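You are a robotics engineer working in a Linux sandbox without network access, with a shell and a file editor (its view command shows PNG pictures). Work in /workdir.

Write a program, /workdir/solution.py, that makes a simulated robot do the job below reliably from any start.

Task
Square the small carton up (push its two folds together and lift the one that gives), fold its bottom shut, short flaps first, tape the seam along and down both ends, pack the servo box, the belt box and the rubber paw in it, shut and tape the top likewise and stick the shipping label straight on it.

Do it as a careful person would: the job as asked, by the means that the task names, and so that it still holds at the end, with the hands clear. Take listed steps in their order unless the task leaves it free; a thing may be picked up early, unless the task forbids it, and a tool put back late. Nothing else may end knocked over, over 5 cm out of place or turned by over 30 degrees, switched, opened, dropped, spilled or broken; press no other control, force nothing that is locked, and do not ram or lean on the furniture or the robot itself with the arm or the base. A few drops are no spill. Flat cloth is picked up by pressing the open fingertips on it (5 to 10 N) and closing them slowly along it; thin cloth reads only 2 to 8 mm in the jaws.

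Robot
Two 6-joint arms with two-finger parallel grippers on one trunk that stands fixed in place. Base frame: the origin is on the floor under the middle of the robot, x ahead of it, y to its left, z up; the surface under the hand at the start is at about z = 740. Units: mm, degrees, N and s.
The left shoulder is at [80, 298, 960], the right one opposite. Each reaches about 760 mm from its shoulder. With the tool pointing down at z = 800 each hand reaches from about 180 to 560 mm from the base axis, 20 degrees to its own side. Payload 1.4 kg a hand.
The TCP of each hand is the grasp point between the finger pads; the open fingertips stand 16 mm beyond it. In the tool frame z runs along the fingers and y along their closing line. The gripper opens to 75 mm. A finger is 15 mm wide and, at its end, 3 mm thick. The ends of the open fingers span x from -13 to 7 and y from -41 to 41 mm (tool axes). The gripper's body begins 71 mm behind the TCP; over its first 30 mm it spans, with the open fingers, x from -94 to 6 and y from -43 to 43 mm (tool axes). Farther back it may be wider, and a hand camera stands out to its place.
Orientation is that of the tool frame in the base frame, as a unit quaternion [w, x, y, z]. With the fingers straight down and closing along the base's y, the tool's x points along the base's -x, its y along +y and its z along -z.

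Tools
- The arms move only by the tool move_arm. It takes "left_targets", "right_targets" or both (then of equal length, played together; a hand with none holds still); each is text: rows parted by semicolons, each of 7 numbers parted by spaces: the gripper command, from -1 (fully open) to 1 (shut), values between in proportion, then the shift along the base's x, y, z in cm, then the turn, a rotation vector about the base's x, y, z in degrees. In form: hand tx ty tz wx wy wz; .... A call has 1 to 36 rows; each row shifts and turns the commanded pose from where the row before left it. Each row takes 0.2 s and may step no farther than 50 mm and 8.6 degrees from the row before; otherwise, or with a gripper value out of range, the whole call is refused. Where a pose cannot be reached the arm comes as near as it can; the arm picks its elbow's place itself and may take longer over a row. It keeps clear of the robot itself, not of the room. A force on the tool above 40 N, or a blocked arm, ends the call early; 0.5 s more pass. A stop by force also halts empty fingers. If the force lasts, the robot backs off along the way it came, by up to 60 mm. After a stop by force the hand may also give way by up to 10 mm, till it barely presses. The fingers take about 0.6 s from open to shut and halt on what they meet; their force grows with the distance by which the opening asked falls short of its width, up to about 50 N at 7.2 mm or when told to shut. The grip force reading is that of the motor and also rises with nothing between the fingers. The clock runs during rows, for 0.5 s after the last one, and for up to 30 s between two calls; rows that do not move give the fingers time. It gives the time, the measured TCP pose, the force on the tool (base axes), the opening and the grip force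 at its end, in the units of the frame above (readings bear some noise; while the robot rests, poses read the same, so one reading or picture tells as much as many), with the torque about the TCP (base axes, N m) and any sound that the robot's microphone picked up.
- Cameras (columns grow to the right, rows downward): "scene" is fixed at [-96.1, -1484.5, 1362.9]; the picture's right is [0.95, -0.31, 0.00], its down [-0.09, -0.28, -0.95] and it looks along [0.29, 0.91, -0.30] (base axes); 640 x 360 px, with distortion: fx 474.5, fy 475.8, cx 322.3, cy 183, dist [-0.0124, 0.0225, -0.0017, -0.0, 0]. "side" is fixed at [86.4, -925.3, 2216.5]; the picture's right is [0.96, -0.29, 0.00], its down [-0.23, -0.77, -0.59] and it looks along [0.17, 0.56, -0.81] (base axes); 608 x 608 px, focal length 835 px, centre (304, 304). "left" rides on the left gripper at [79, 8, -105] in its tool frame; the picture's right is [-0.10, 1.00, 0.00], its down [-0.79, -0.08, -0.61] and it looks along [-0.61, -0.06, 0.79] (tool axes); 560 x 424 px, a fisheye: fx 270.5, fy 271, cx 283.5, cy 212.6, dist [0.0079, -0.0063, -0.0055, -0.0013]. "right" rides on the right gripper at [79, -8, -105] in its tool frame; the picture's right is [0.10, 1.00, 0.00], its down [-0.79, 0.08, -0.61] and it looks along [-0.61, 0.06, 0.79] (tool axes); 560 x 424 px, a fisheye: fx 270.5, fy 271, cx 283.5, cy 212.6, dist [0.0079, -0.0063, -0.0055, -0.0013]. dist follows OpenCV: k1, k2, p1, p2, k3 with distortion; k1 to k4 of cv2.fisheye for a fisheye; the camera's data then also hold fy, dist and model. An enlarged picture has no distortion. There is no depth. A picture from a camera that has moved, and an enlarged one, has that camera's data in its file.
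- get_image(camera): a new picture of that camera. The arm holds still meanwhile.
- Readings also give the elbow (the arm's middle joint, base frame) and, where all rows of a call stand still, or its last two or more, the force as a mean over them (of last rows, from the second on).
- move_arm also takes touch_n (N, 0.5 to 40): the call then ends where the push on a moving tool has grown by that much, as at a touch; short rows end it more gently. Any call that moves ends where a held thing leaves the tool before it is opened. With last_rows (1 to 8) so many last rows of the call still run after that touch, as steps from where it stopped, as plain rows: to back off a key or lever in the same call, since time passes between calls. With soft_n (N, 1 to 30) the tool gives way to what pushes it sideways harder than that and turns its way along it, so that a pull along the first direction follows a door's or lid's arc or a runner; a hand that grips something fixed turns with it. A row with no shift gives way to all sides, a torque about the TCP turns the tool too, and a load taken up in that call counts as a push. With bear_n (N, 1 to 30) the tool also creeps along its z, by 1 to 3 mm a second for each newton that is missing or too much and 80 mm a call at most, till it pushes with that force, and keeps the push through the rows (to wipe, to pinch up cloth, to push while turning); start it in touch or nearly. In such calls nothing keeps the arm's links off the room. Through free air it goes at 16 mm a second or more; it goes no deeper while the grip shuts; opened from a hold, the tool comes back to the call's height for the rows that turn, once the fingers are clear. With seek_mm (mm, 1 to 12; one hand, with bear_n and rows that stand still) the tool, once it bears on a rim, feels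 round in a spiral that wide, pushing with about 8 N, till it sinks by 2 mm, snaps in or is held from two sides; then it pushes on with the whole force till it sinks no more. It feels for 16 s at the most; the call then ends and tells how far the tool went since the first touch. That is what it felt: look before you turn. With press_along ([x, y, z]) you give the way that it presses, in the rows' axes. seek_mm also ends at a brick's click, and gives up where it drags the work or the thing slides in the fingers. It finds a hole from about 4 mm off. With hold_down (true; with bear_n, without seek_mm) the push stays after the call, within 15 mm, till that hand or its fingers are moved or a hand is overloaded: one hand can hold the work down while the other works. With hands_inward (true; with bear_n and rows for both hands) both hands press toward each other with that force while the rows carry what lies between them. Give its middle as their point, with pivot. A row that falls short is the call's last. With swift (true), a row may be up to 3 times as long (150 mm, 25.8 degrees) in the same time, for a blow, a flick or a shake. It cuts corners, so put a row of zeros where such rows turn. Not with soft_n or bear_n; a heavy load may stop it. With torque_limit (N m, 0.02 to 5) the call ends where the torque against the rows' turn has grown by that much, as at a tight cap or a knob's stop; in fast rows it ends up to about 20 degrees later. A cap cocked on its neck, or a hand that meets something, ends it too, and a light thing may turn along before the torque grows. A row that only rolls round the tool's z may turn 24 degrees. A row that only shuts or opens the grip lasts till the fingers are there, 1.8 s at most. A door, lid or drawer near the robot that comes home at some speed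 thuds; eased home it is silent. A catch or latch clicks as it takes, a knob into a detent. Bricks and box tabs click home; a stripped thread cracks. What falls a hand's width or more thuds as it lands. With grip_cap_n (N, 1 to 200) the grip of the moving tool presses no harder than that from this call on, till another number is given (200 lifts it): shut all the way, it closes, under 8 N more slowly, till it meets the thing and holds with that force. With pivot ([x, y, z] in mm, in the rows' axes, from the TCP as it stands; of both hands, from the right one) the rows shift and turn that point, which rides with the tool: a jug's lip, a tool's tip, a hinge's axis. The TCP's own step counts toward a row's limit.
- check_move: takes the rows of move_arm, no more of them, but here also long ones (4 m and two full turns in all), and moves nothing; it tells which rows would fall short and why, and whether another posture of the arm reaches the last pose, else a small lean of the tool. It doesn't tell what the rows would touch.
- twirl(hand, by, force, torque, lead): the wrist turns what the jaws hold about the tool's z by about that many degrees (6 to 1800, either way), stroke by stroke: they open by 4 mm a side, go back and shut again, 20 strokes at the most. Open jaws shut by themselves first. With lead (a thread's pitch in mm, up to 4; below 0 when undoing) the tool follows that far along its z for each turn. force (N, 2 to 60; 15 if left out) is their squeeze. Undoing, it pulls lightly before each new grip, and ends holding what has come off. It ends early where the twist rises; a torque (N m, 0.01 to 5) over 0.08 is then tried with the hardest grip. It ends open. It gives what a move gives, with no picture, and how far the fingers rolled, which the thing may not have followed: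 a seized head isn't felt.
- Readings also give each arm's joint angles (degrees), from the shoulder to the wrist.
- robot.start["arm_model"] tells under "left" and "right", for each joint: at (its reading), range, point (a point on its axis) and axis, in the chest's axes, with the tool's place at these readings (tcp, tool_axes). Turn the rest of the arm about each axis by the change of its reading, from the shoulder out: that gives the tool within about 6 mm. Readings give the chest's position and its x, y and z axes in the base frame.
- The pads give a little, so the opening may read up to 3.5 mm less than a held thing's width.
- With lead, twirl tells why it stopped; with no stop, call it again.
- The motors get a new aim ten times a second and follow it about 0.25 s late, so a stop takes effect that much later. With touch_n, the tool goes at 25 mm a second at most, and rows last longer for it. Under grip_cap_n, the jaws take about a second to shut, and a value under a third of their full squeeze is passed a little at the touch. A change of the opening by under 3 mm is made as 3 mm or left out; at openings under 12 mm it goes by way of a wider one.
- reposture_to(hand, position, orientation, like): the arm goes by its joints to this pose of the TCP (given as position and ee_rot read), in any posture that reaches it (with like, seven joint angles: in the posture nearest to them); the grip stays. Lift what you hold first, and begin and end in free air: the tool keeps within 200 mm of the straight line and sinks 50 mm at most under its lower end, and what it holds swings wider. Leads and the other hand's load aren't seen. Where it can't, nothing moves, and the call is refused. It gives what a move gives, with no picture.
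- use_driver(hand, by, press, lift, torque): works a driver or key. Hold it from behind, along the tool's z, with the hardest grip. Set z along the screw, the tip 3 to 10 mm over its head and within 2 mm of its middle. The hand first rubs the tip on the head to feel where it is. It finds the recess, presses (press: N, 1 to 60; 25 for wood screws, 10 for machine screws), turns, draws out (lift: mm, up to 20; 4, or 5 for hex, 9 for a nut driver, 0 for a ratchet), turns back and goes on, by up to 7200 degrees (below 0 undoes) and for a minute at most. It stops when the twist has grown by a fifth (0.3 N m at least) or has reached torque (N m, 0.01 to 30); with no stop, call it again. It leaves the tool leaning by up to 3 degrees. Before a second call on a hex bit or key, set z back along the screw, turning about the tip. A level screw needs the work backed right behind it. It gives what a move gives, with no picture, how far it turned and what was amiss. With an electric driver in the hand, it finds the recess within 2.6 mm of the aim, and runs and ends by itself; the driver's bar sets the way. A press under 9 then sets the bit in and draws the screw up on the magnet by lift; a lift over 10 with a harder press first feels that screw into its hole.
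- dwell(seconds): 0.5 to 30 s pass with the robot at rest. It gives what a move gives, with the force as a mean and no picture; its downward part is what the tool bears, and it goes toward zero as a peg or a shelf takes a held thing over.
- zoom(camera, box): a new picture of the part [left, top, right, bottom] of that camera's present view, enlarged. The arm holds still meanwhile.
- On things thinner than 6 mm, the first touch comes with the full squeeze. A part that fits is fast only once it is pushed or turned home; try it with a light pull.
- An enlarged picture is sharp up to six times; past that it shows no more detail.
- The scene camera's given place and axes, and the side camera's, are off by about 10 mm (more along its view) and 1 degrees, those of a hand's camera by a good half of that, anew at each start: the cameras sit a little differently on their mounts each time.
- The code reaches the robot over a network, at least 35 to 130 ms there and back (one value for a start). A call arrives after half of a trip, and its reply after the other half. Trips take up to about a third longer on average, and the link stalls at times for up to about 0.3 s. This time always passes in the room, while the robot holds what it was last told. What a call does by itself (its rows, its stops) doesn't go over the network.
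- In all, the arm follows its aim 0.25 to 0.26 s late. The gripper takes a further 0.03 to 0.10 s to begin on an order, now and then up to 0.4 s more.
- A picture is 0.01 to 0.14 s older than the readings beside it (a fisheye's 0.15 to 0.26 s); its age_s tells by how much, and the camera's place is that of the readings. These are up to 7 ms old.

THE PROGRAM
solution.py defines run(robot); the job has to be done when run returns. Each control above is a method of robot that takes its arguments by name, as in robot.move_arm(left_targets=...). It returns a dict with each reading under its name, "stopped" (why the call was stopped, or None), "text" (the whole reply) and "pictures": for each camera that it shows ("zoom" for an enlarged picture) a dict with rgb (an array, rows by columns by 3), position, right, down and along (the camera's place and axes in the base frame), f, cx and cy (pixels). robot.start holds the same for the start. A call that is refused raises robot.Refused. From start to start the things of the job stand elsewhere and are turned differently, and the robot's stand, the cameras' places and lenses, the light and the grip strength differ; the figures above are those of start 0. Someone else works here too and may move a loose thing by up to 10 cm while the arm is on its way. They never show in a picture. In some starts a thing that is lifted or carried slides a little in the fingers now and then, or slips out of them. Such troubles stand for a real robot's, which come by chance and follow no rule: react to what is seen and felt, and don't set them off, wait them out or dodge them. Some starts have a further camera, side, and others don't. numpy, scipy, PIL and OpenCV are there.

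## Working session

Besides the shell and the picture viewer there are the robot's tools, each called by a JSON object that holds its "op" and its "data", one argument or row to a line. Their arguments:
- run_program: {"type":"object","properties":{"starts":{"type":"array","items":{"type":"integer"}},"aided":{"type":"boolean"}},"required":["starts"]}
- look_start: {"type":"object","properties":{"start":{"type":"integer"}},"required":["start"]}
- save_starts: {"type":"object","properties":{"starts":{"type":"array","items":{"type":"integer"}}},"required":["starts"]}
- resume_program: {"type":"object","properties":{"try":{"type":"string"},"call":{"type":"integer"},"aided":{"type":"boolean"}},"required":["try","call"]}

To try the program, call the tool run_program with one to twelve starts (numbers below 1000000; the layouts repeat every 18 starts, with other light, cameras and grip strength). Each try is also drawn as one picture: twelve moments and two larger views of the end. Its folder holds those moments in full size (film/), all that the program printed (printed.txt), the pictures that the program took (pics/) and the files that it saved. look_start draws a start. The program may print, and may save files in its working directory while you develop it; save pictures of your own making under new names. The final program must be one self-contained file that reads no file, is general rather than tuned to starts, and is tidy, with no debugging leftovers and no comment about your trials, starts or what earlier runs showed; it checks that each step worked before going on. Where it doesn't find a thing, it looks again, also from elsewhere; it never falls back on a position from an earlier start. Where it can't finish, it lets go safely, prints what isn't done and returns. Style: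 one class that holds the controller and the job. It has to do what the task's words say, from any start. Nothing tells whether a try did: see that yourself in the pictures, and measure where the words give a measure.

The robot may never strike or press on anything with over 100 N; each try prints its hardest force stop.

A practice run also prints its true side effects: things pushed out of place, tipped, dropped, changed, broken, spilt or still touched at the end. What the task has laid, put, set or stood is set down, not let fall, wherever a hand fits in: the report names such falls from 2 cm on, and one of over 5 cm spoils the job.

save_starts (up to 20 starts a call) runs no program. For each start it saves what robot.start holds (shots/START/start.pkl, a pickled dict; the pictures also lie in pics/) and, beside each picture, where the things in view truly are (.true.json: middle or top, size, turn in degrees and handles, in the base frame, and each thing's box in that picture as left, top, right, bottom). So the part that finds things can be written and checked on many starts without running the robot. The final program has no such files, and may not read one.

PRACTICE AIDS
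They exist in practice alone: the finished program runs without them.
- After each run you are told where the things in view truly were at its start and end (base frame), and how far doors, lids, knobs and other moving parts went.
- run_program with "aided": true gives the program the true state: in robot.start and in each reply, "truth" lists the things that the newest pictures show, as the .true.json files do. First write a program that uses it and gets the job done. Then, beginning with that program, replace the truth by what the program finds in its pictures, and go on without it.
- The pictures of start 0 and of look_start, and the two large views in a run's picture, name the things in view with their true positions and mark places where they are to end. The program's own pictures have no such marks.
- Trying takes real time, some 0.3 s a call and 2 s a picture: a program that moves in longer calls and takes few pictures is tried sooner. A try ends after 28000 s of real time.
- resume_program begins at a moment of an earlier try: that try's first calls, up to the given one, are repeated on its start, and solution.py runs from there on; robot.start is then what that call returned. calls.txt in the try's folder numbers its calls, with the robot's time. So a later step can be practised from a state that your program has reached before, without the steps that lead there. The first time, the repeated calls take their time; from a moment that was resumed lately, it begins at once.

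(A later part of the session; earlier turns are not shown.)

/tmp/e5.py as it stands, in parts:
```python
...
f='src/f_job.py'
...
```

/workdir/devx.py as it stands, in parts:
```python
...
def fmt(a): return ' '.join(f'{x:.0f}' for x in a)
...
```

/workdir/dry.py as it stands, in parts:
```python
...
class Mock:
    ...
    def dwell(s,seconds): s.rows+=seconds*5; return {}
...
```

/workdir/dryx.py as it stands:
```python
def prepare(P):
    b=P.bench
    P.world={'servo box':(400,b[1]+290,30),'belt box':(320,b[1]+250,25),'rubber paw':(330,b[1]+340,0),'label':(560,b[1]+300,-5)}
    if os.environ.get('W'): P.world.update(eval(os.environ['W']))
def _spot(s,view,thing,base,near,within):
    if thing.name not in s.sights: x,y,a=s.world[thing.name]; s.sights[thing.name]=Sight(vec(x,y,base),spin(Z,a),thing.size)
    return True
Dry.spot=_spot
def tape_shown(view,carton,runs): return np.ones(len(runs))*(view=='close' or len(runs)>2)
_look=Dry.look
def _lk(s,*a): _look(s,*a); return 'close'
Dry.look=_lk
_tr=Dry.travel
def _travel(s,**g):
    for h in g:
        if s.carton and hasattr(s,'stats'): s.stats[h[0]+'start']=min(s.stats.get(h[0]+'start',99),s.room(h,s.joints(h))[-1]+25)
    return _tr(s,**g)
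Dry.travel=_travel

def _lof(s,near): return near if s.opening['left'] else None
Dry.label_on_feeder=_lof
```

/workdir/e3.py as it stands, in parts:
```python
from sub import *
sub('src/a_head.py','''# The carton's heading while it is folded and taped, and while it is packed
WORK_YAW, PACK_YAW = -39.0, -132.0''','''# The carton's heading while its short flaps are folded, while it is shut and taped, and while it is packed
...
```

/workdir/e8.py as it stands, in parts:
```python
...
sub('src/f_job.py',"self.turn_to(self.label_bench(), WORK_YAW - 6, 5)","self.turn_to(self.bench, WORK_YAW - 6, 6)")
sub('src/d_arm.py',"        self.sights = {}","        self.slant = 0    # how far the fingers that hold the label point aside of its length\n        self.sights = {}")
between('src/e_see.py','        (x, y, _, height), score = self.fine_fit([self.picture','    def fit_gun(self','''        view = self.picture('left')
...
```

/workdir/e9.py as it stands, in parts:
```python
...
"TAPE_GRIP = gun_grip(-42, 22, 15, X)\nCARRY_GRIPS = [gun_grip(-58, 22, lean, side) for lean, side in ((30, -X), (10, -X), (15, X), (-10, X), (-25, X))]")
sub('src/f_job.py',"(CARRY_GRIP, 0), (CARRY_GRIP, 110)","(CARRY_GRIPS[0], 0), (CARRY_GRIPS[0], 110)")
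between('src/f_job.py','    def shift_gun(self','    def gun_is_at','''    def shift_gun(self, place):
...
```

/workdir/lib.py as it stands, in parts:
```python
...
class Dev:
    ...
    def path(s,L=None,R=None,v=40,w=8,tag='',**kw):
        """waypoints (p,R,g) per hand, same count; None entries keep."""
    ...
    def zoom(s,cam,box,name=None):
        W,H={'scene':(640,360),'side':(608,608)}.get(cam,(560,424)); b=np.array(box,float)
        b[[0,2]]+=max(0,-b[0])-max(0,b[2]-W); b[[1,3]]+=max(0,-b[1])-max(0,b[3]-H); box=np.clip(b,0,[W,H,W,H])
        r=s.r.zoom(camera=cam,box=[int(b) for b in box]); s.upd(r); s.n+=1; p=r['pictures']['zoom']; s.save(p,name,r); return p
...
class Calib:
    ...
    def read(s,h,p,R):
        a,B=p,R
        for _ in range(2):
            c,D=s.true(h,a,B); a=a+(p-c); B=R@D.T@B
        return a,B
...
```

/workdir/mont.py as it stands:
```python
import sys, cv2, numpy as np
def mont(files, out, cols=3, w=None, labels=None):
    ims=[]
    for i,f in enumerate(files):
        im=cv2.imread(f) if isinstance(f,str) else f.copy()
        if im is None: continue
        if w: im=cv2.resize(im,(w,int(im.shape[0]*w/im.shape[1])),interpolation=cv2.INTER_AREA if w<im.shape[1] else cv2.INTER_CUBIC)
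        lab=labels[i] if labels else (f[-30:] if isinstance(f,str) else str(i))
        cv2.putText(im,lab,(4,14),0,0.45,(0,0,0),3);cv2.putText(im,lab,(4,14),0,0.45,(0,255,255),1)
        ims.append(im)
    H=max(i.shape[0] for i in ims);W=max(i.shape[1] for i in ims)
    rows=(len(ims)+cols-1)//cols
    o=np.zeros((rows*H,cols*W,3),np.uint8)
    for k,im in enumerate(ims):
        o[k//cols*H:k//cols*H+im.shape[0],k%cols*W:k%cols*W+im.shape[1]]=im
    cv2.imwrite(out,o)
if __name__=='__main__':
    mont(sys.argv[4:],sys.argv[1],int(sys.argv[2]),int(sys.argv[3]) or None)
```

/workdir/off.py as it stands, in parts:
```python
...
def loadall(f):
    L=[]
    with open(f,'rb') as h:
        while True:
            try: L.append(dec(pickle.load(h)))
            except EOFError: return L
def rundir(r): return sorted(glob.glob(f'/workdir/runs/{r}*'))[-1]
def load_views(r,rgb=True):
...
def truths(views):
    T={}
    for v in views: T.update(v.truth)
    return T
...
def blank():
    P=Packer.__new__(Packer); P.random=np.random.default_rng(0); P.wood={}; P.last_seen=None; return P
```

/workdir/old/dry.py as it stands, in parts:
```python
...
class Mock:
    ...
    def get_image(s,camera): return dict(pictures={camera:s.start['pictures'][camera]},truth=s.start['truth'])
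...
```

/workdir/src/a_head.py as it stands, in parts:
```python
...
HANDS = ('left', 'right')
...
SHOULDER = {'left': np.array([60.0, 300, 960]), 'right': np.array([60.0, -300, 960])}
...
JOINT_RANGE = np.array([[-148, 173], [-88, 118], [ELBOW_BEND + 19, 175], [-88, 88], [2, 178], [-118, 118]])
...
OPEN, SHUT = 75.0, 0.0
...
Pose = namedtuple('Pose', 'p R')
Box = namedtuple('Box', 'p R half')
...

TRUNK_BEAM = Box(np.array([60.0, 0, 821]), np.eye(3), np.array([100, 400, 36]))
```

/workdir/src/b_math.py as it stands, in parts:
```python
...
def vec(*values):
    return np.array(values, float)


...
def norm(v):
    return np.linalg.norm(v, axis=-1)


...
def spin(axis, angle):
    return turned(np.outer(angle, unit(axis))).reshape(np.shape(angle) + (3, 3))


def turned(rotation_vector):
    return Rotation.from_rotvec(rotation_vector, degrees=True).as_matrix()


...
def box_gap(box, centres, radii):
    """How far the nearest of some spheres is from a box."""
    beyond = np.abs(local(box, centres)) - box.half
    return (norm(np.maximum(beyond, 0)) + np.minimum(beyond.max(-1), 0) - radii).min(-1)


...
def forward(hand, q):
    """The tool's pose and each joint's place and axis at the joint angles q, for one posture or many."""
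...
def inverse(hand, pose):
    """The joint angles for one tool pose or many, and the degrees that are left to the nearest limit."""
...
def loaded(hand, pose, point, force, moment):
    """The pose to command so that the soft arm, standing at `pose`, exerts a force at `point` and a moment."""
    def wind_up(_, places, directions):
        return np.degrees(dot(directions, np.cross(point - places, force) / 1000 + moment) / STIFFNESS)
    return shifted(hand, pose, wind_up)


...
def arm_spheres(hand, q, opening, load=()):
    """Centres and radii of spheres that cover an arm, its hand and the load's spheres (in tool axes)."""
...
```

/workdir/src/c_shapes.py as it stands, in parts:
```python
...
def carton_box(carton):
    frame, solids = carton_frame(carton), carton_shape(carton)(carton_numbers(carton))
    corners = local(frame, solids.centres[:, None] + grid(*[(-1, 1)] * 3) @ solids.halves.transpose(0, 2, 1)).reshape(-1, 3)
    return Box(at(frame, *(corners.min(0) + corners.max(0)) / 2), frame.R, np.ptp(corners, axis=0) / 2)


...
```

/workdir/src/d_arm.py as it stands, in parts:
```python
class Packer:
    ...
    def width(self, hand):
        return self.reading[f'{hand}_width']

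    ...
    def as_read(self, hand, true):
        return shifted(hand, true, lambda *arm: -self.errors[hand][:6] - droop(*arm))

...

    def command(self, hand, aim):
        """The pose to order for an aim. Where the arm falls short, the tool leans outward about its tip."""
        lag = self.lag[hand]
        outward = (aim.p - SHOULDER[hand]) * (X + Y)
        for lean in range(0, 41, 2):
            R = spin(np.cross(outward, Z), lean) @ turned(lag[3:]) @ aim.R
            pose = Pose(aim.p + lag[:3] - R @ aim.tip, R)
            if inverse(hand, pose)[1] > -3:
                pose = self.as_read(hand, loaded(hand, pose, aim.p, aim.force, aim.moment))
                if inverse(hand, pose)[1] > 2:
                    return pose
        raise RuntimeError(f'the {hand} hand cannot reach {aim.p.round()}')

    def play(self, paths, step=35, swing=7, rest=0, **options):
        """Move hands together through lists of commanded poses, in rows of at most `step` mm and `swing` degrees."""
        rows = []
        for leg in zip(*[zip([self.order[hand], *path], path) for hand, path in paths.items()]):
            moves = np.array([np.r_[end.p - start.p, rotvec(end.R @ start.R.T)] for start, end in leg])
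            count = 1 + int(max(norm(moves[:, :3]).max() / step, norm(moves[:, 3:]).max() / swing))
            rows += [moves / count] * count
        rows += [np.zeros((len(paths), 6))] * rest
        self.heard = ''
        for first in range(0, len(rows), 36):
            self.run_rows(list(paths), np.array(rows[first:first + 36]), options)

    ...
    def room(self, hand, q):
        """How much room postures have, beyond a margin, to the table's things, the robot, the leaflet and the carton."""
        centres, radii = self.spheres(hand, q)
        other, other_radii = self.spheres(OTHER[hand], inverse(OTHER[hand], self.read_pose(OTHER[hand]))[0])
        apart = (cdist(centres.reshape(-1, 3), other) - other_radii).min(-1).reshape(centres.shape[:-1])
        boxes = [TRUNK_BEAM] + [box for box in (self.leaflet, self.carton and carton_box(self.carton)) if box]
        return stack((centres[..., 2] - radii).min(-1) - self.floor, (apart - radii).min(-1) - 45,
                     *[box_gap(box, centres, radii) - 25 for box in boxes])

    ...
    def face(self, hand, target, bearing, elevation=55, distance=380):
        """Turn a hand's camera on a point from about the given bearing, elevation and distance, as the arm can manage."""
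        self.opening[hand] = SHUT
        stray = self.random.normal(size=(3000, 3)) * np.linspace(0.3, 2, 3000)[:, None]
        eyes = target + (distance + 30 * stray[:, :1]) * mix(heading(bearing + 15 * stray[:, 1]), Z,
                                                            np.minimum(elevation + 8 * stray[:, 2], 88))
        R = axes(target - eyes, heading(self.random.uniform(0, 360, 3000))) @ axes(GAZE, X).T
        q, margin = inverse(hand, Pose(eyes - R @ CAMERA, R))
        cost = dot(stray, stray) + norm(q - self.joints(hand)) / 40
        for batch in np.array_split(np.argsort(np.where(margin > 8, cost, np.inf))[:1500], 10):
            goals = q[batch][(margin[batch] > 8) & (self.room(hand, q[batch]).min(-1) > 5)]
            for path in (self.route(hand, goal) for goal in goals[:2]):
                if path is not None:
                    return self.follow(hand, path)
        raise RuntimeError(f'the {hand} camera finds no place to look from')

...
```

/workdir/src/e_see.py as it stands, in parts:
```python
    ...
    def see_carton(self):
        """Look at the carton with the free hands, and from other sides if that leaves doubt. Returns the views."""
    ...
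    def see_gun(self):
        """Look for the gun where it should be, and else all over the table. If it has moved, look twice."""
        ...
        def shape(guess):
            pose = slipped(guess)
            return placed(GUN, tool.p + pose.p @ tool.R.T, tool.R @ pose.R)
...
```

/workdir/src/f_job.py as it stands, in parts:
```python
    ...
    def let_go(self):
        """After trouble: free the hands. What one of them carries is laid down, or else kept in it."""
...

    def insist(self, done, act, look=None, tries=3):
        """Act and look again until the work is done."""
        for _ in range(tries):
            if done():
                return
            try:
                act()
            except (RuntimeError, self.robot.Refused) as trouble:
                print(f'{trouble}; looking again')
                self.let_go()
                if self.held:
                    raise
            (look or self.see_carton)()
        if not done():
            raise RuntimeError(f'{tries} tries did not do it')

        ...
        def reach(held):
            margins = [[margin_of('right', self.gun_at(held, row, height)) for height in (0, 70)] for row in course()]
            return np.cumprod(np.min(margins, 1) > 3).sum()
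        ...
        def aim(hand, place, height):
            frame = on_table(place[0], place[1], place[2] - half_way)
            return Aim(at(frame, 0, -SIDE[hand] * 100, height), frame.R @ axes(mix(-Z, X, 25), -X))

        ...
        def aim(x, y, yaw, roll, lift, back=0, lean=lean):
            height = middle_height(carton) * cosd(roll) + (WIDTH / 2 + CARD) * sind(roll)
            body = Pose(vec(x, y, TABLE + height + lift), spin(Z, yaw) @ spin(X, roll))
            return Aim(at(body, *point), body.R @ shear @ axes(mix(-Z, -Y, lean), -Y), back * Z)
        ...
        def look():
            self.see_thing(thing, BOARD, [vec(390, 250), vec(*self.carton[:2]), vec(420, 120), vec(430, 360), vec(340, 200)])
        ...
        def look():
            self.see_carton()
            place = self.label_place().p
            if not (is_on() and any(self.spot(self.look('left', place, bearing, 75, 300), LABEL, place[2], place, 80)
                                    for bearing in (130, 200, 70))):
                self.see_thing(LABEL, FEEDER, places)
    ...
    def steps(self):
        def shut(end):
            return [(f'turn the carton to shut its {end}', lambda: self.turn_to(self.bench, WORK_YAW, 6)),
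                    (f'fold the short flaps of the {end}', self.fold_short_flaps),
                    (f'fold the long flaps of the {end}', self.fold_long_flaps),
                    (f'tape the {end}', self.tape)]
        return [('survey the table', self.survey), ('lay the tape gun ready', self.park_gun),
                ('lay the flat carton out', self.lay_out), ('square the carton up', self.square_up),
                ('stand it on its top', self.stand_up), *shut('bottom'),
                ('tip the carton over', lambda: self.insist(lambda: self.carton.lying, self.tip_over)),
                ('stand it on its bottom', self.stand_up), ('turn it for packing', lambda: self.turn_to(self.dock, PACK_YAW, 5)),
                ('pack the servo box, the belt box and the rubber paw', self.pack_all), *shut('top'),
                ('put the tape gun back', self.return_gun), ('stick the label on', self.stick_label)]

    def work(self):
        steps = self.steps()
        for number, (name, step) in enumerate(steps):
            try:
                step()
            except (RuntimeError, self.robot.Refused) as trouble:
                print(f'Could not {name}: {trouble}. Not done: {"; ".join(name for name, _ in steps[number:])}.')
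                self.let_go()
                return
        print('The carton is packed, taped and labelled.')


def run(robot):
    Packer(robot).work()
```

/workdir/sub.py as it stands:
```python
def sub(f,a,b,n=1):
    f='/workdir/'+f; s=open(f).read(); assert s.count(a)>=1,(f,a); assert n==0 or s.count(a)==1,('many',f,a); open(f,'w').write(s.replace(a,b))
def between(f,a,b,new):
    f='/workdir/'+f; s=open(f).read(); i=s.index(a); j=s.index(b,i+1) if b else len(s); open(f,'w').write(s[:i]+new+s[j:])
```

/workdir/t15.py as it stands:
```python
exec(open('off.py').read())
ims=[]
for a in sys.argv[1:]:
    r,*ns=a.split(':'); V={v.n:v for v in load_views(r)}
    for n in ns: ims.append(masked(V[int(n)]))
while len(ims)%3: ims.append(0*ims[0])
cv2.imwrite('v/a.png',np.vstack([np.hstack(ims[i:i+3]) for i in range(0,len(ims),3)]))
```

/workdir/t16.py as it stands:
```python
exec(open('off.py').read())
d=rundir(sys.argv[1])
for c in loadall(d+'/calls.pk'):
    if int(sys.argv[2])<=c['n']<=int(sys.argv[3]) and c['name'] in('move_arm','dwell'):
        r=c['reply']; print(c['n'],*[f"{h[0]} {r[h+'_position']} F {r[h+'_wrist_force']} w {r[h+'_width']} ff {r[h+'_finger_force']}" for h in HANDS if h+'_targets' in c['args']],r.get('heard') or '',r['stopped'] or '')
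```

```bash
cd /workdir && cat > t28.py <<'E'
exec(open('off.py').read())
names=['f']*10+['body']*9+['cup','c1','c2','cam']+['up']*6+['fore']*7+['link']*3+['motor']
for d in sorted(glob.glob('runs/0[5-9]*')+glob.glob('runs/1*')):
    if not os.path.exists(d+'/calls.pk'): continue
    if "robot's body" not in open(d+'/printed.txt').read(): continue
    for c in loadall(d+'/calls.pk'):
        r=c['reply']; m=re.search(r"(left|right) hand out of reach.*?robot's body",r.get('text',''))
        if m:
            h=m[1]; w,x,y,z=r[h+'_ee_rot']; P=Pose(vec(*r[h+'_position']),Rotation.from_quat([x,y,z,w]).as_matrix()); q=inverse(h,P)[0]
            C,R=arm_spheres(h,q,r[h+'_width']); g=np.array([box_gap(TRUNK_BEAM,C[[i]],R[[i]]) for i in range(len(C))]); i=g.argmin()
            ax=np.hypot(C[:,0],C[:,1])-R; j=ax.argmin(); sh=norm(C[:23]-SHOULDER[h])-R[:23]; k=sh.argmin()
            print(d[5:],c['n'],h[0],fmt(P.p),'q',fmt(q),'| beam',names[i],f'{g[i]:.0f}',fmt(C[i]),'| axis',names[j],f'{ax[j]:.0f}',fmt(C[j]),'| sh',names[k],f'{sh[k]:.0f}')
E
python3 t28.py | cut -c1-200
```

```text
072_start29 370 r 100 92 941 q 98 30 81 74 109 -89 | beam up 65 57 -280 960 | axis fore -16 15 16 1168 | sh body 339
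075_start32 126 r 134 -270 949 q 24 -21 132 82 95 13 | beam up 65 78 -292 960 | axis body 251 156 -224 1024 | sh f 73
076_start25 92 r 142 -42 1022 q 97 -5 108 76 117 -82 | beam up 65 57 -280 960 | axis motor -15 22 -7 1151 | sh body 226
077_start29 400 r 238 -303 938 q -16 -43 144 49 79 20 | beam up 65 79 -306 960 | axis up 234 -58 -266 1115 | sh cam 56
077_start29 410 r 250 -246 855 q 12 -36 162 20 84 -6 | beam cam 23 129 -300 899 | axis up 268 49 -302 1003 | sh cam 73
077_start29 413 r 251 -244 855 q 13 -35 162 19 84 -5 | beam cam 24 130 -298 900 | axis up 268 80 -296 960 | sh cam 73
077_start29 416 r 253 -242 855 q 13 -33 161 19 84 -5 | beam cam 25 132 -296 901 | axis up 268 79 -295 960 | sh cam 74
```

```bash
cd /workdir && cat > e.py <<'E'
from sub import *
between('src/d_arm.py','    def command(self','    def play(','''    def command(self, hand, aim):
        """The pose to order for an aim. Where the arm falls short, the tool leans outward, or the joints stop at their ends."""
        def order(lean):
            R = spin(np.cross(aim.p - SHOULDER[hand], Z), lean) @ turned(self.lag[hand][3:]) @ aim.R
            pose = Pose(aim.p + self.lag[hand][:3] - R @ aim.tip, R)
            return pose if inverse(hand, pose)[1] < -12 else self.as_read(hand, loaded(hand, pose, aim.p, aim.force, aim.moment))
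        for pose in map(order, range(0, 41, 2)):
            if inverse(hand, pose)[1] > 2:
                return pose
        q, margin = inverse(hand, order(0))
        if margin < -10:
            raise RuntimeError(f'the {hand} hand cannot reach {aim.p.round()}')
        return forward(hand, np.clip(q, *(JOINT_RANGE + (3, -3)).T))[0]

''')
sub('src/a_head.py',"TRUNK_BEAM = Box(np.array([60.0, 0, 821]), np.eye(3), np.array([100, 400, 36]))","""TRUNK = [Box(np.array([60.0, 0, 821]), np.eye(3), np.array([100, 400, 36])),
         Box(np.array([-30.0, 0, 1000]), np.eye(3), np.array([40, 60, 300]))]""")
sub('src/d_arm.py',"""        boxes = [TRUNK_BEAM] + [box""","""        from_base = norm(centres[..., :-17, :2] - SHOULDER[hand][:2]) - radii[:-17]
        boxes = TRUNK + [box""")
sub('src/d_arm.py',"(apart - radii).min(-1) - 45,\n","(apart - radii).min(-1) - 45, from_base.min(-1) - 90,\n")
sub('src/d_arm.py','''as the arm can manage."""
        self.opening[hand] = SHUT
''','''as the arm can manage."""
        if self.pose(hand).p[2] > self.floor:
            self.opening[hand] = SHUT
''')
between('src/f_job.py','    def insist(self','    # -----','''    def attempt(self, action):
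        """Tell whether an action goes through. If it does not, free the hands."""
        try:
            action()
        except (RuntimeError, self.robot.Refused) as trouble:
            print(f'Trouble: {trouble}.')
            self.let_go()
            return False
        return True

    def insist(self, done, act, look=None, tries=3):
        """Act and look again until the work is done."""
        for _ in range(tries):
            if done():
                return
            self.attempt(act)
            if self.held:
                raise RuntimeError('a hand cannot lay down what it holds')
            (look or self.see_carton)()
        if not done():
            raise RuntimeError(f'{tries} tries did not do it')

''')
sub('src/f_job.py',"('put the tape gun back', self.return_gun), ('stick the label on', self.stick_label)]","('stick the label on', self.stick_label), ('put the tape gun back', self.return_gun)]")
between('src/f_job.py','    def work(self','def run(robot','''    def work(self):
        """Take the steps in their order. A step that fails is tried once more, after a fresh look."""
        steps = self.steps()
        for number, (_, step) in enumerate(steps):
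            def again():
                if number:
                    self.see_gun()
                    self.see_carton()
                step()
            if not self.attempt(step) and (self.held or not self.attempt(again)):
                print(f'Not done: {"; ".join(name for name, _ in steps[number:])}.')
                return
        print('The carton is packed, taped and labelled.')


''')
E
python3 e.py; grep -n "TRUNK_BEAM" src/*.py dry*.py | cut -c1-100; sed -i 's/TRUNK_BEAM/TRUNK[0]/g' t28.py; grep -n "" runs/072_start20/notes.txt | sed -n '/^[0-9]*:== 12/,$p' | grep -v "File\|:    " | cut -c1-170 | head -24; cat t11.py
```

```text
dry.py:23:            g[h[0]+'beam']=box_gap(TRUNK_BEAM,*S[h]); g[h[0]+'leaf']=box_gap(s.leaflet,*S[
54:== 12 pack the servo box, the belt box and the rubber paw call 466 t 981.8 cpu 86
55:469   spot servo box True 431 180 748 -30.0 (62, 44, 32) ([440.0, 171.0, 764.0], 150.0, 0)
56:472   spot servo box True 432 179 748 -27.0 (62, 44, 32) ([440.0, 171.0, 764.0], 150.0, 0)
57:480   TROUBLE the servo box is not in the jaws ['put_in', 'take_item']
58:485   spot servo box True 431 184 748 -27.0 (62, 44, 32) ([440.0, 175.0, 764.0], 150.0, 0)
59:488   spot servo box True 432 185 748 -27.0 (62, 44, 32) ([440.0, 175.0, 764.0], 150.0, 0)
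60:495   TROUBLE the servo box is not in the jaws ['put_in', 'take_item']
61:500   spot servo box True 433 193 748 -30.0 (62, 44, 32) ([442.0, 184.0, 764.0], 149.0, 0)
62:503   spot servo box True 434 194 748 -30.0 (62, 44, 32) ([442.0, 184.0, 764.0], 149.0, 0)
63:509   TROUBLE the servo box is not in the jaws ['put_in', 'take_item']
64:514   spot servo box True 429 191 748 -27.0 (62, 44, 32) ([439.0, 182.0, 764.0], 149.0, 0)
65:517   spot servo box True 430 193 748 -30.0 (62, 44, 32) ([439.0, 182.0, 764.0], 149.0, 0)
66:526   TROUBLE the servo box is not in the jaws ['put_in', 'take_item']
67:531   spot servo box True 439 208 748 -33.0 (62, 44, 32) ([447.0, 199.0, 764.0], 147.0, 0)
68:534   spot servo box True 438 210 748 -33.0 (62, 44, 32) ([447.0, 199.0, 764.0], 147.0, 0)
69:541   TROUBLE the servo box is not in the jaws ['put_in', 'take_item']
70:546   spot servo box True 438 208 748 -33.0 (62, 44, 32) ([447.0, 199.0, 764.0], 147.0, 0)
71:Traceback (most recent call last):
83:RuntimeError: 5 tries did not do it
84:
85:547 s12 wall 87 b 96 96 90 90 t 0 0 1 1 [433.0, -153.0, 790.0] -136.0 90
86:547   TROUBLE 5 tries did not do it ['work', 'pack_all', 'pack']
87:end call 549 t 1121.5 cpu 88
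exec(open('off.py').read())
r=sys.argv[1]; thing=globals()[sys.argv[2]]; V={v.n:v for v in load_views(r)}; wood=loadall(rundir(r)+'/fits.pk')[-1]['wood']; ims=[]
base=FEEDER if thing is LABEL else BOARD
for n in map(int,sys.argv[3:]):
    v=V[n]; t=v.tint-wood[v.hand]; m=thing.measure(t); L=thing.levels
    ims+= [masked(v), cv2.applyColorMap(np.uint8(np.clip((m-L[0])/(L[-1]-L[0]),0,1)*255),cv2.COLORMAP_JET)]
    print(n); print(blobs_like(v,thing,thing.size,base,t))
while len(ims)%4: ims.append(0*ims[0])
cv2.imwrite('v/a.png',np.vstack([np.hstack(ims[i:i+4]) for i in range(0,len(ims),4)]))
```

```bash
cd /workdir && sed -i 's/box_gap(TRUNK_BEAM/box_gap(TRUNK[0]/' dry.py; awk '$1>=470 && $1<=496' runs/072_start20/moves.txt | cut -c1-130; python3 t16.py 072_start20 478 481 | cut -c1-150; python3 t15.py 072_start20:469:472:488 && echo ok
```

```text
471 take_item | l at 428 181 860 miss 3 -1 2 lag 2 -1 2 0 0 -0 F -1 1 0 w 70.2 
473 take_item | l at 435 180 816 miss -3 -0 -2 lag 0 -1 0 0 0 1 F 0 -0 0 w 70.2 
474 take_item | l at 432 180 812 miss -0 -0 2 lag -0 -2 2 0 0 1 F -6 2 0 w 70.2 
475 take_item | l at 432 179 812 miss -1 0 2 lag -1 -1 3 0 0 1 F -1 0 -0 w 70.2 
476 take_item | l at 432 180 801 miss 0 -1 -29 lag -0 -2 -20 0 0 1 F 3 -3 12 w 70.2 
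477 take_item | l at 431 180 799 miss 0 -1 -27 lag 0 -2 -25 0 0 1 F -4 -1 16 w 70.2 
478 take_item | l at 432 180 798 miss 0 -1 -26 lag 0 -3 -25 0 0 1 F -6 -0 19 w 70.2 
479 take_item | l at 431 180 798 miss 0 -1 -26 lag 1 -3 -25 0 0 1 F -4 -1 18 w 70.2 
482 withdraw | l at 432 188 872 miss 2 -3 13 lag 0 0 0 0 0 0 F 7 -2 1 w 16.0 
487 take_item | l at 428 185 860 miss 3 -1 2 lag 2 -1 2 -0 -0 1 F -4 1 -1 w 70.2 
489 take_item | l at 434 185 816 miss -1 1 -2 lag 1 -0 0 -0 -0 1 F -0 -0 0 w 70.2 
490 take_item | l at 433 185 813 miss -1 0 1 lag 1 -0 1 -0 0 1 F 4 -1 0 w 70.2 
491 take_item | l at 434 185 802 miss -2 0 -30 lag -1 0 -23 -0 0 1 F 1 -2 11 w 69.8 
492 take_item | l at 434 185 799 miss -2 0 -27 lag -2 0 -25 -0 0 1 F -3 -2 18 w 69.8 
493 take_item | l at 434 186 798 miss -1 -0 -26 lag -3 0 -25 -0 0 1 F 0 -3 20 w 69.8 
494 take_item | l at 433 186 798 miss -1 -1 -26 lag -4 -0 -25 -0 0 1 F 1 -4 19 w 69.8 
478 l [437.8, 168.7, 797.7] F [-6.3, -0.4, 18.8] w 70.2 ff 0.1  
479 l [437.7, 168.6, 797.8] F [-3.6, -1.0, 17.9] w 70.2 ff 0.0  
480 l [435.5, 172.5, 792.8] F [3.0, 0.6, 15.7] w 0.0 ff 21.6  
481 l [435.4, 177.0, 796.4] F [1.8, -0.6, 4.0] w 16.0 ff 0.0  
ok
```

View /workdir/v/a.png

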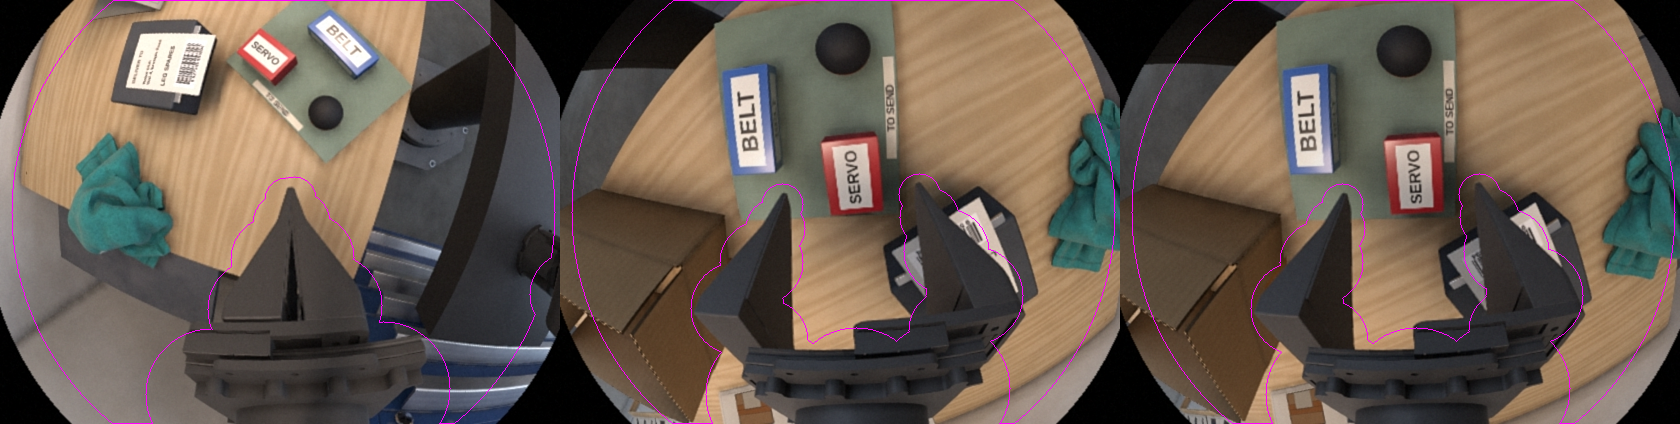

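```bash
cd /workdir && python3 - <<'E'
exec(open('off.py').read())
for s in (18,20,22,23,25,28,29,31,32,33,34,35):
    d=rundir(f'072_start{s}'); st=loadall(d+'/state_1.pk')[0]; print(s,*[f"{h[0]} {np.round(st['errors'][h],1)}" for h in HANDS])
E
grep -h "TROUBLE.*jaws" -B2 runs/072_start18/notes.txt runs/072_start25/notes.txt | cut -c1-140; grep -B1 -h "TROUBLE.*take_item\|TROUBLE.*settle" runs/072_start28/notes.txt | cut -c1-200
```

```text
18 l [ 0.7 -0.2 -0.5  1.6  2.4 -1.  -5.2 -4.  -8.9  0.6  0.4  0.1] r [  0.5  -0.5  -0.    0.4   0.3   1.    6.5   0.4 -11.4  -0.2  -0.    0. ]
20 l [-1.8 -0.6  0.4  1.3 -0.9  1.7  2.7 -2.3 -0.9  0.5  0.  -0.1] r [ 2.  -0.8  0.4 -2.9  0.4  0.4 -0.8  0.8  1.2 -0.1 -0.6 -0.1]
22 l [ 2.4 -0.  -1.3 -3.1 -1.6  0.8 -0.3  1.   4.9  0.  -0.1 -0. ] r [-2.1 -0.4  0.1  1.7  1.8 -1.   2.8  5.1 -9.2  0.   0.6 -0.1]
23 l [ 1.  -0.6  0.4 -0.8 -1.6 -0.5  1.8 -0.2 -1.6 -0.1  0.3 -0. ] r [-2.4  0.1  0.5  2.7 -3.5  1.5 -6.2  8.9  4.4 -0.   0.1 -0.1]
25 l [-0.9 -0.4  0.2  1.7  0.8  0.9  5.9  8.1 -1.4 -0.3  0.5 -0.2] r [ 1.7 -0.6  0.  -1.5  1.   1.2  0.2  4.5 -0.1  0.  -0.  -0.1]
28 l [-1.3  0.  -0.7  2.9  2.7 -5.1 -8.5  0.7  7.1 -0.1  0.   0.2] r [ 2.6 -0.3 -1.  -2.9  0.   1.2  4.9  0.1 -0.1  0.1 -0.2 -0.1]
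29 l [ 1.  -0.4 -0.2 -0.  -1.5 -0.7  3.5  5.1 -3.5  0.7 -0.1  0.1] r [-0.7  0.2 -0.5  3.5  1.3 -2.6 11.2  1.  -3.9 -0.8  0.  -0.2]
31 l [ 4.2  0.2 -1.4 -2.2  2.5  0.4 -4.  -3.8 -0.8  0.9  0.4  0.5] r [-3.   0.4 -0.2  5.3  1.4 -0.   2.3  4.3 -1.9 -0.1  0.2  0. ]
32 l [ 0.6 -0.   0.   3.   1.7  1.9  0.4  7.1 -5.  -0.2  0.2 -0.2] r [  0.1  -0.3   0.4   2.6  -0.6   1.9 -10.   -1.7   4.7   0.1  -0.8   0.1]
33 l [-0.6 -0.  -0.5  0.9 -1.7  0.9  4.4  5.4 -3.6  0.6  0.  -0.1] r [ 0.7 -0.5 -0.1 -0.2  1.1 -0.9  2.4  2.1  2.7  0.1 -0.1 -0.1]
34 l [-0.6  0.  -0.5  4.2 -0.7 -1.9 -5.7  0.8 -3.6  0.3  0.   0.1] r [  1.2  -0.1  -0.8   3.2   2.3  -0.1   2.6  -0.8 -19.1   0.5  -0.3  -0.1]
35 l [ 0.2 -0.6 -0.4 -3.  -1.7 -0.7 -1.6 -0.3 -5.3 -0.  -0.1  0.1] r [-0.4 -0.8 -0.1 -1.9  0.2  0.1 -1.4 -2.1  1.6  0.1  0.2  0.1]
422   spot servo box True 381 240 748 -66.0 (62, 44, 32) ([389.0, 237.0, 764.0], 114.0, 0)
427   spot servo box True 380 241 748 -66.0 (62, 44, 32) ([389.0, 237.0, 764.0], 114.0, 0)
433   TROUBLE the servo box is not in the jaws ['put_in', 'take_item']
524   spot belt box True 320 135 748 3.0 (90, 40, 26) ([332.0, 118.0, 761.0], -178.0, 0)
525   TROUBLE a move ended early: stopped in row 4 (left hand): the force on the tool passed its limit at 40 N (the readings are from after the stop); the commanded ['take_item', 'settle', 'run_rows']
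```

```bash
cd /workdir && cat > t29.py <<'E'
exec(open('off.py').read())
names=['f%d'%i for i in range(10)]+['body']*9+['cup','c1','c2','cam']+['up']*6+['fore']*7+['link']*3+['motor']
for a in sys.argv[1:]:
    r,n=a.split(':'); d=rundir(r); st=loadall(d+'/state_12.pk')[0]; B=blank(); B.__dict__.update(st)
    c=[c for c in loadall(d+'/calls.pk') if c['n']==int(n)][0]; B.reading=c['reply']
    T=truths([v for v in load_views(r,rgb=False) if v.n<=int(n)]); f=T['label feeder']; print(r,'feeder',f['centre'],f['yaw'],f.get('size'),'F',B.reading['left_wrist_force'])
    P=B.pose('left'); C,R=arm_spheres('left',inverse('left',P)[0],B.width('left')); print('  tcp',fmt(P.p),'x',P.R[:,0].round(2),'z',P.R[:,2].round(2), 'q',fmt(inverse('left',P)[0]))
    for name,box in (('feeder',Box(vec(*f['centre']),spin(Z,f['yaw']),vec(60,59,38))),('carton',carton_box(B.carton)),('beam',TRUNK[0])):
        g=np.array([box_gap(box,C[[i]],R[[i]]) for i in range(len(C))]); print('  ',name,[(names[i],round(g[i])) for i in np.argsort(g)[:3]])
E
awk '$1>=426 && $1<=433' runs/072_start18/moves.txt | cut -c1-110; grep "TROUBLE" runs/072_start25/notes.txt | cut -c1-150; python3 t29.py 072_start20:479 072_start18:432 072_start28:525 072_start28:523
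```

```text
426 take_item | l at 382 241 862 miss -1 -1 -0 lag -2 -2 -2 0 0 -0 F 0 0 2 w 70.0 
428 take_item | l at 381 240 814 miss -1 0 0 lag -3 -2 -2 0 0 -0 F -0 0 1 w 70.0 
429 take_item | l at 382 240 796 miss -2 0 -24 lag -4 -2 -21 0 0 -0 F -0 -1 13 w 70.0 
430 take_item | l at 382 240 795 miss -2 0 -23 lag -6 -2 -25 0 0 -0 F 1 -2 22 w 70.0 
431 take_item | l at 381 240 794 miss -2 0 -22 lag -7 -1 -25 0 0 -0 F 1 -4 26 w 70.0 
432 take_item | l at 381 241 794 miss -1 -0 -22 lag -8 -2 -25 0 0 -0 F 3 -5 24 w 70.0 
072_start20 feeder [578.0, 205.0, 777.0] -90.0 [120.0, 118.0, 75.0] F [-3.6, -1.0, 17.9]
  tcp 431 180 798 x [-0.9  0.4  0.3] z [-0.2  0.1 -1. ] q 20 61 58 75 94 -6
   feeder [('f9', 16), ('body', 24), ('body', 24)]
   carton [('f3', 64), ('f4', 69), ('f2', 74)]
   beam [('up', 65), ('up', 90), ('up', 116)]
072_start18 feeder [567.0, 205.0, 777.0] -98.0 [120.0, 118.0, 75.0] F [2.9, -4.7, 24.5]
  tcp 381 241 794 x [-0.4  0.9  0.3] z [-0.1  0.3 -1. ] q 22 40 99 51 102 -44
   feeder [('body', 47), ('f9', 51), ('body', 64)]
   carton [('motor', 38), ('body', 41), ('link', 42)]
   beam [('up', 65), ('up', 105), ('up', 146)]
072_start28 feeder [556.0, 189.0, 777.0] -113.0 [120.0, 118.0, 75.0] F [-0.2, 0.1, 0.8]
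  tcp 320 117 866 x [-1.  -0.   0.2] z [-0.2 -0.1 -1. ] q 26 27 100 58 79 27
   feeder [('body', 115), ('body', 121), ('f9', 127)]
   carton [('body', 7), ('f4', 13), ('body', 24)]
   beam [('up', 65), ('up', 112), ('cam', 143)]
072_start28 feeder [556.0, 189.0, 777.0] -113.0 [120.0, 118.0, 75.0] F [-1.4, 2.0, 18.2]
  tcp 317 122 868 x [-1.  -0.   0.1] z [-0.1 -0.1 -1. ] q 27 27 99 60 83 29
   feeder [('body', 123), ('body', 126), ('f9', 135)]
   carton [('body', 10), ('f4', 17), ('body', 27)]
   beam [('up', 65), ('up', 112), ('cam', 143)]
```

```bash
cd /workdir && cat > solution.py <<'E'
import cv2, numpy as np
def run(robot):
    r = robot.dwell(seconds=0.5); p = np.array(r['left_position'])
    ims = [robot.get_image(camera='left')['pictures']['left']['rgb']]
    for cam, (W, H) in (('scene', (640, 360)), ('side', (608, 608))):
        try: c = robot.get_image(camera=cam)['pictures'][cam]
        except robot.Refused: continue
        d = p - c['position']; u = np.array([d @ c['right'], d @ c['down']]) / (d @ c['along']) * c['f'] + (c['cx'], c['cy']); w = 230 * c['f'] / (d @ c['along'])
        ims.append(robot.zoom(camera=cam, box=[int(x) for x in np.r_[u - (w, w * H / W), u + (w, w * H / W)]])['pictures']['zoom']['rgb'])
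    cv2.imwrite('look.png', np.hstack([cv2.resize(i, (i.shape[1] * 560 // i.shape[0], 560)) for i in ims])[:, :, ::-1])
E
```

```text
(no output)
```

{"op": "resume_program", "data": {
  "try": "072_start20",
  "call": 479
}}

```text
start 20: the program ran to its end; ended at 1012 s after 6 calls; force stops 0; side effects: parcel label is still touched; picture: runs/078_start20/film.png
truly, at the start (base frame, mm): servo box middle [440.0, 171.0, 764.0], turned 150.0 degrees; small carton inside top [510.0, -51.0, 818.0], turned -179.0 degrees; belt box middle [352.0, 130.0, 761.0], turned 145.0 degrees; rubber paw middle [352.0, 225.0, 764.0], turned -33.0 degrees; shipping label middle [552.0, 205.0, 815.0], turned -90.0 degrees; small carton back wall middle [361.0, -97.0, 751.0], turned to 178.0 degrees (shut 90.0, open 0.0); small carton right wall middle [326.0, -98.0, 744.0], turned to 2.0 degrees (shut 90.0, open 0.0); order board middle [376.0, 167.0, 744.0], turned 147.0 degrees; small carton back top flap middle [363.0, -183.0, 751.0], turned to 0.0 degrees (shut 90.0, open 0.0); small carton right top flap middle [328.0, -180.0, 744.0], turned to -0.0 degrees (shut 90.0, open 0.0); small carton right bottom flap middle [324.0, -15.0, 744.0], turned to -0.0 degrees (shut 90.0, open 0.0); small carton back bottom flap middle [359.0, -11.0, 751.0], turned to 0.0 degrees (shut 90.0, open 0.0); small carton front top flap middle [513.0, -179.0, 742.0], turned to 0.0 degrees (shut 90.0, open 0.0); small carton front bottom flap middle [509.0, -7.0, 742.0], turned to 0.0 degrees (shut 90.0, open 0.0); small carton left wall middle [546.0, -92.0, 748.0], turned to 2.0 degrees (shut 90.0, open 0.0); small carton left top flap middle [548.0, -175.0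, 748.0], turned to 0.0 degrees (shut 90.0, open 0.0)
truly, at the end (base frame, mm): small carton middle [433.0, -153.0, 790.0], turned -136.0 degrees; servo box middle [440.0, 171.0, 764.0], turned 150.0 degrees; belt box middle [352.0, 130.0, 761.0], turned 145.0 degrees; rubber paw middle [352.0, 225.0, 764.0], turned -33.0 degrees; shipping label middle [552.0, 205.0, 815.0], turned -90.0 degrees; order board middle [376.0, 167.0, 744.0], turned 147.0 degrees; label feeder middle [578.0, 205.0, 777.0], turned -90.0 degrees; small carton left wall middle [458.0, -23.0, 790.0], turned to 87.4 degrees (shut 90.0, open 0.0); small carton left top flap middle [458.0, -23.0, 872.0], turned to 0.0 degrees (shut 90.0, open 0.0); small carton right top flap middle [297.0, -179.0, 872.0], turned to -0.3 degrees (shut 90.0, open 0.0); small carton left bottom flap middle [432.0, -50.0, 750.0], turned to 96.0 degrees (shut 90.0, open 0.0); small carton front top flap middle [433.0, -153.0, 876.0], turned to 0.9 degrees (shut 90.0, open 0.0); small carton back wall middle [322.0, -48.0, 790.0], turned to 92.6 degrees (shut 90.0, open 0.0); small carton back top flap middle [322.0, -48.0, 876.0], turned to 1.2 degrees (shut 90.0, open 0.0); small carton right wall middle [297.0, -178.0, 790.0], turned to 87.4 degrees (shut 90.0, open 0.0); small carton back bottom flap middle [348.0, -75.0, 742.0], turned to 90.2 degrees (shut 90.0, open 0.0)
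truly, parts that move: small carton back wall turns from 90 (shut) to 0 (open) degrees: 178 at the start, 45 to 178 on the way, 92.6 at the end; small carton right wall turns from 90 (shut) to 0 (open) degrees: 2 at the start, 2 to 135 on the way, 87.4 at the end; small carton back top flap turns from 90 (shut) to 0 (open) degrees: 0 at the start, -0.7 to 4.1 on the way, 1.2 at the end; small carton right top flap turns from 90 (shut) to 0 (open) degrees: -0 at the start, -3.2 to 1 on the way, -0.3 at the end; small carton right bottom flap turns from 90 (shut) to 0 (open) degrees: -0 at the start, -3.1 to 169.1 on the way, 96 at the end; small carton back bottom flap turns from 90 (shut) to 0 (open) degrees: 0 at the start, -15 to 90.5 on the way, 90.2 at the end; small carton front top flap turns from 90 (shut) to 0 (open) degrees: 0 at the start, -0.8 to 2.7 on the way, 0.9 at the end; small carton front bottom flap turns from 90 (shut) to 0 (open) degrees: 0 at the start, -18.7 to 90.6 on the way, 90.4 at the end
```

{"op": "resume_program", "data": {
  "try": "072_start18",
  "call": 432
}}

```text
start 18: the program ran to its end; ended at 927 s after 6 calls; force stops 0; side effects: parcel servo is still touched; picture: runs/079_start18/film.png
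truly, at the start (base frame, mm): small carton middle [419.0, -71.0, 742.0], turned -84.0 degrees; servo box middle [389.0, 237.0, 764.0], turned 114.0 degrees; small carton inside top [378.0, -75.0, 818.0], turned -84.0 degrees; belt box middle [294.0, 255.0, 761.0], turned 109.0 degrees; rubber paw middle [349.0, 333.0, 764.0], turned -69.0 degrees; shipping label middle [541.0, 209.0, 815.0], turned -98.0 degrees; order board middle [335.0, 271.0, 744.0], turned 111.0 degrees; small carton left bottom flap middle [334.0, -44.0, 748.0], turned to 0.0 degrees (shut 90.0, open 0.0); small carton front bottom flap middle [333.0, -80.0, 742.0], turned to 0.0 degrees (shut 90.0, open 0.0); small carton left wall middle [416.0, -36.0, 748.0], turned to 2.0 degrees (shut 90.0, open 0.0); small carton back bottom flap middle [348.0, -229.0, 751.0], turned to 0.0 degrees (shut 90.0, open 0.0); label feeder middle [567.0, 205.0, 777.0], turned -98.0 degrees; small carton left top flap middle [498.0, -28.0, 748.0], turned to 0.0 degrees (shut 90.0, open 0.0); small carton right bottom flap middle [356.0, -263.0, 744.0], turned to -0.0 degrees (shut 90.0, open 0.0); small carton back wall middle [434.0, -220.0, 751.0], turned to 178.0 degrees (shut 90.0, open 0.0); small carton front top flap middle [505.0, -63.0, 742.0], turned to 0.0 degrees (shut 90.0, open 0.0)
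truly, at the end (base frame, mm): small carton middle [452.0, -110.0, 790.0], turned -134.0 degrees; servo box middle [351.0, 252.0, 764.0], turned 117.0 degrees; belt box middle [294.0, 255.0, 761.0], turned 109.0 degrees; rubber paw middle [349.0, 333.0, 764.0], turned -69.0 degrees; shipping label middle [541.0, 209.0, 815.0], turned -98.0 degrees; order board middle [335.0, 271.0, 744.0], turned 111.0 degrees; label feeder middle [567.0, 205.0, 777.0], turned -98.0 degrees; small carton left wall middle [472.0, 22.0, 790.0], turned to 87.4 degrees (shut 90.0, open 0.0); small carton right top flap middle [317.0, -139.0, 872.0], turned to -0.4 degrees (shut 90.0, open 0.0); small carton left top flap middle [472.0, 21.0, 872.0], turned to 1.0 degrees (shut 90.0, open 0.0); small carton back wall middle [337.0, -8.0, 790.0], turned to 92.6 degrees (shut 90.0, open 0.0); small carton left bottom flap middle [447.0, -7.0, 750.0], turned to 96.7 degrees (shut 90.0, open 0.0); small carton back top flap middle [338.0, -8.0, 876.0], turned to 1.2 degrees (shut 90.0, open 0.0); small carton front top flap middle [451.0, -109.0, 876.0], turned to 1.2 degrees (shut 90.0, open 0.0); small carton back bottom flap middle [365.0, -34.0, 742.0], turned to 90.2 degrees (shut 90.0, open 0.0); teal t-shirt middle [589.0, 430.0, 772.0], its own corners (two of the hem, then the upper outer ends) [[504.0, 415.0, 742.0], [581.0, 434.0, 741.0], [637.0, 331.0, 741.0], [532.0, 503.0, 741.0]], the middle of its top edge [678.0, 402.0, 742.0], 20% lying open
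truly, parts that move: small carton left bottom flap turns from 90 (shut) to 0 (open) degrees: 0 at the start, 0 to 169 on the way, 96.7 at the end; small carton front bottom flap turns from 90 (shut) to 0 (open) degrees: 0 at the start, -20.2 to 90.5 on the way, 90.4 at the end; small carton left wall turns from 90 (shut) to 0 (open) degrees: 2 at the start, 2 to 135 on the way, 87.4 at the end; small carton back bottom flap turns from 90 (shut) to 0 (open) degrees: 0 at the start, -13.3 to 90.5 on the way, 90.2 at the end; small carton left top flap turns from 90 (shut) to 0 (open) degrees: 0 at the start, 0 to 1.3 on the way, 1 at the end; small carton right bottom flap turns from 90 (shut) to 0 (open) degrees: -0 at the start, -1.3 to 168.1 on the way, 96.8 at the end; small carton back wall turns from 90 (shut) to 0 (open) degrees: 178 at the start, 45 to 178 on the way, 92.6 at the end; small carton front top flap turns from 90 (shut) to 0 (open) degrees: 0 at the start, -0.3 to 3.4 on the way, 1.2 at the end
```

```bash
cd /workdir && python3 -c "
import cv2,glob,numpy as np
I=[cv2.imread(f) for f in sorted(glob.glob('runs/07[89]*/look.png'))]; w=max(i.shape[1] for i in I)
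cv2.imwrite('v/a.png',np.vstack([np.pad(i,((0,0),(0,w-i.shape[1]),(0,0))) for i in I])); print(len(I),w)"
```

```text
2 2300
```

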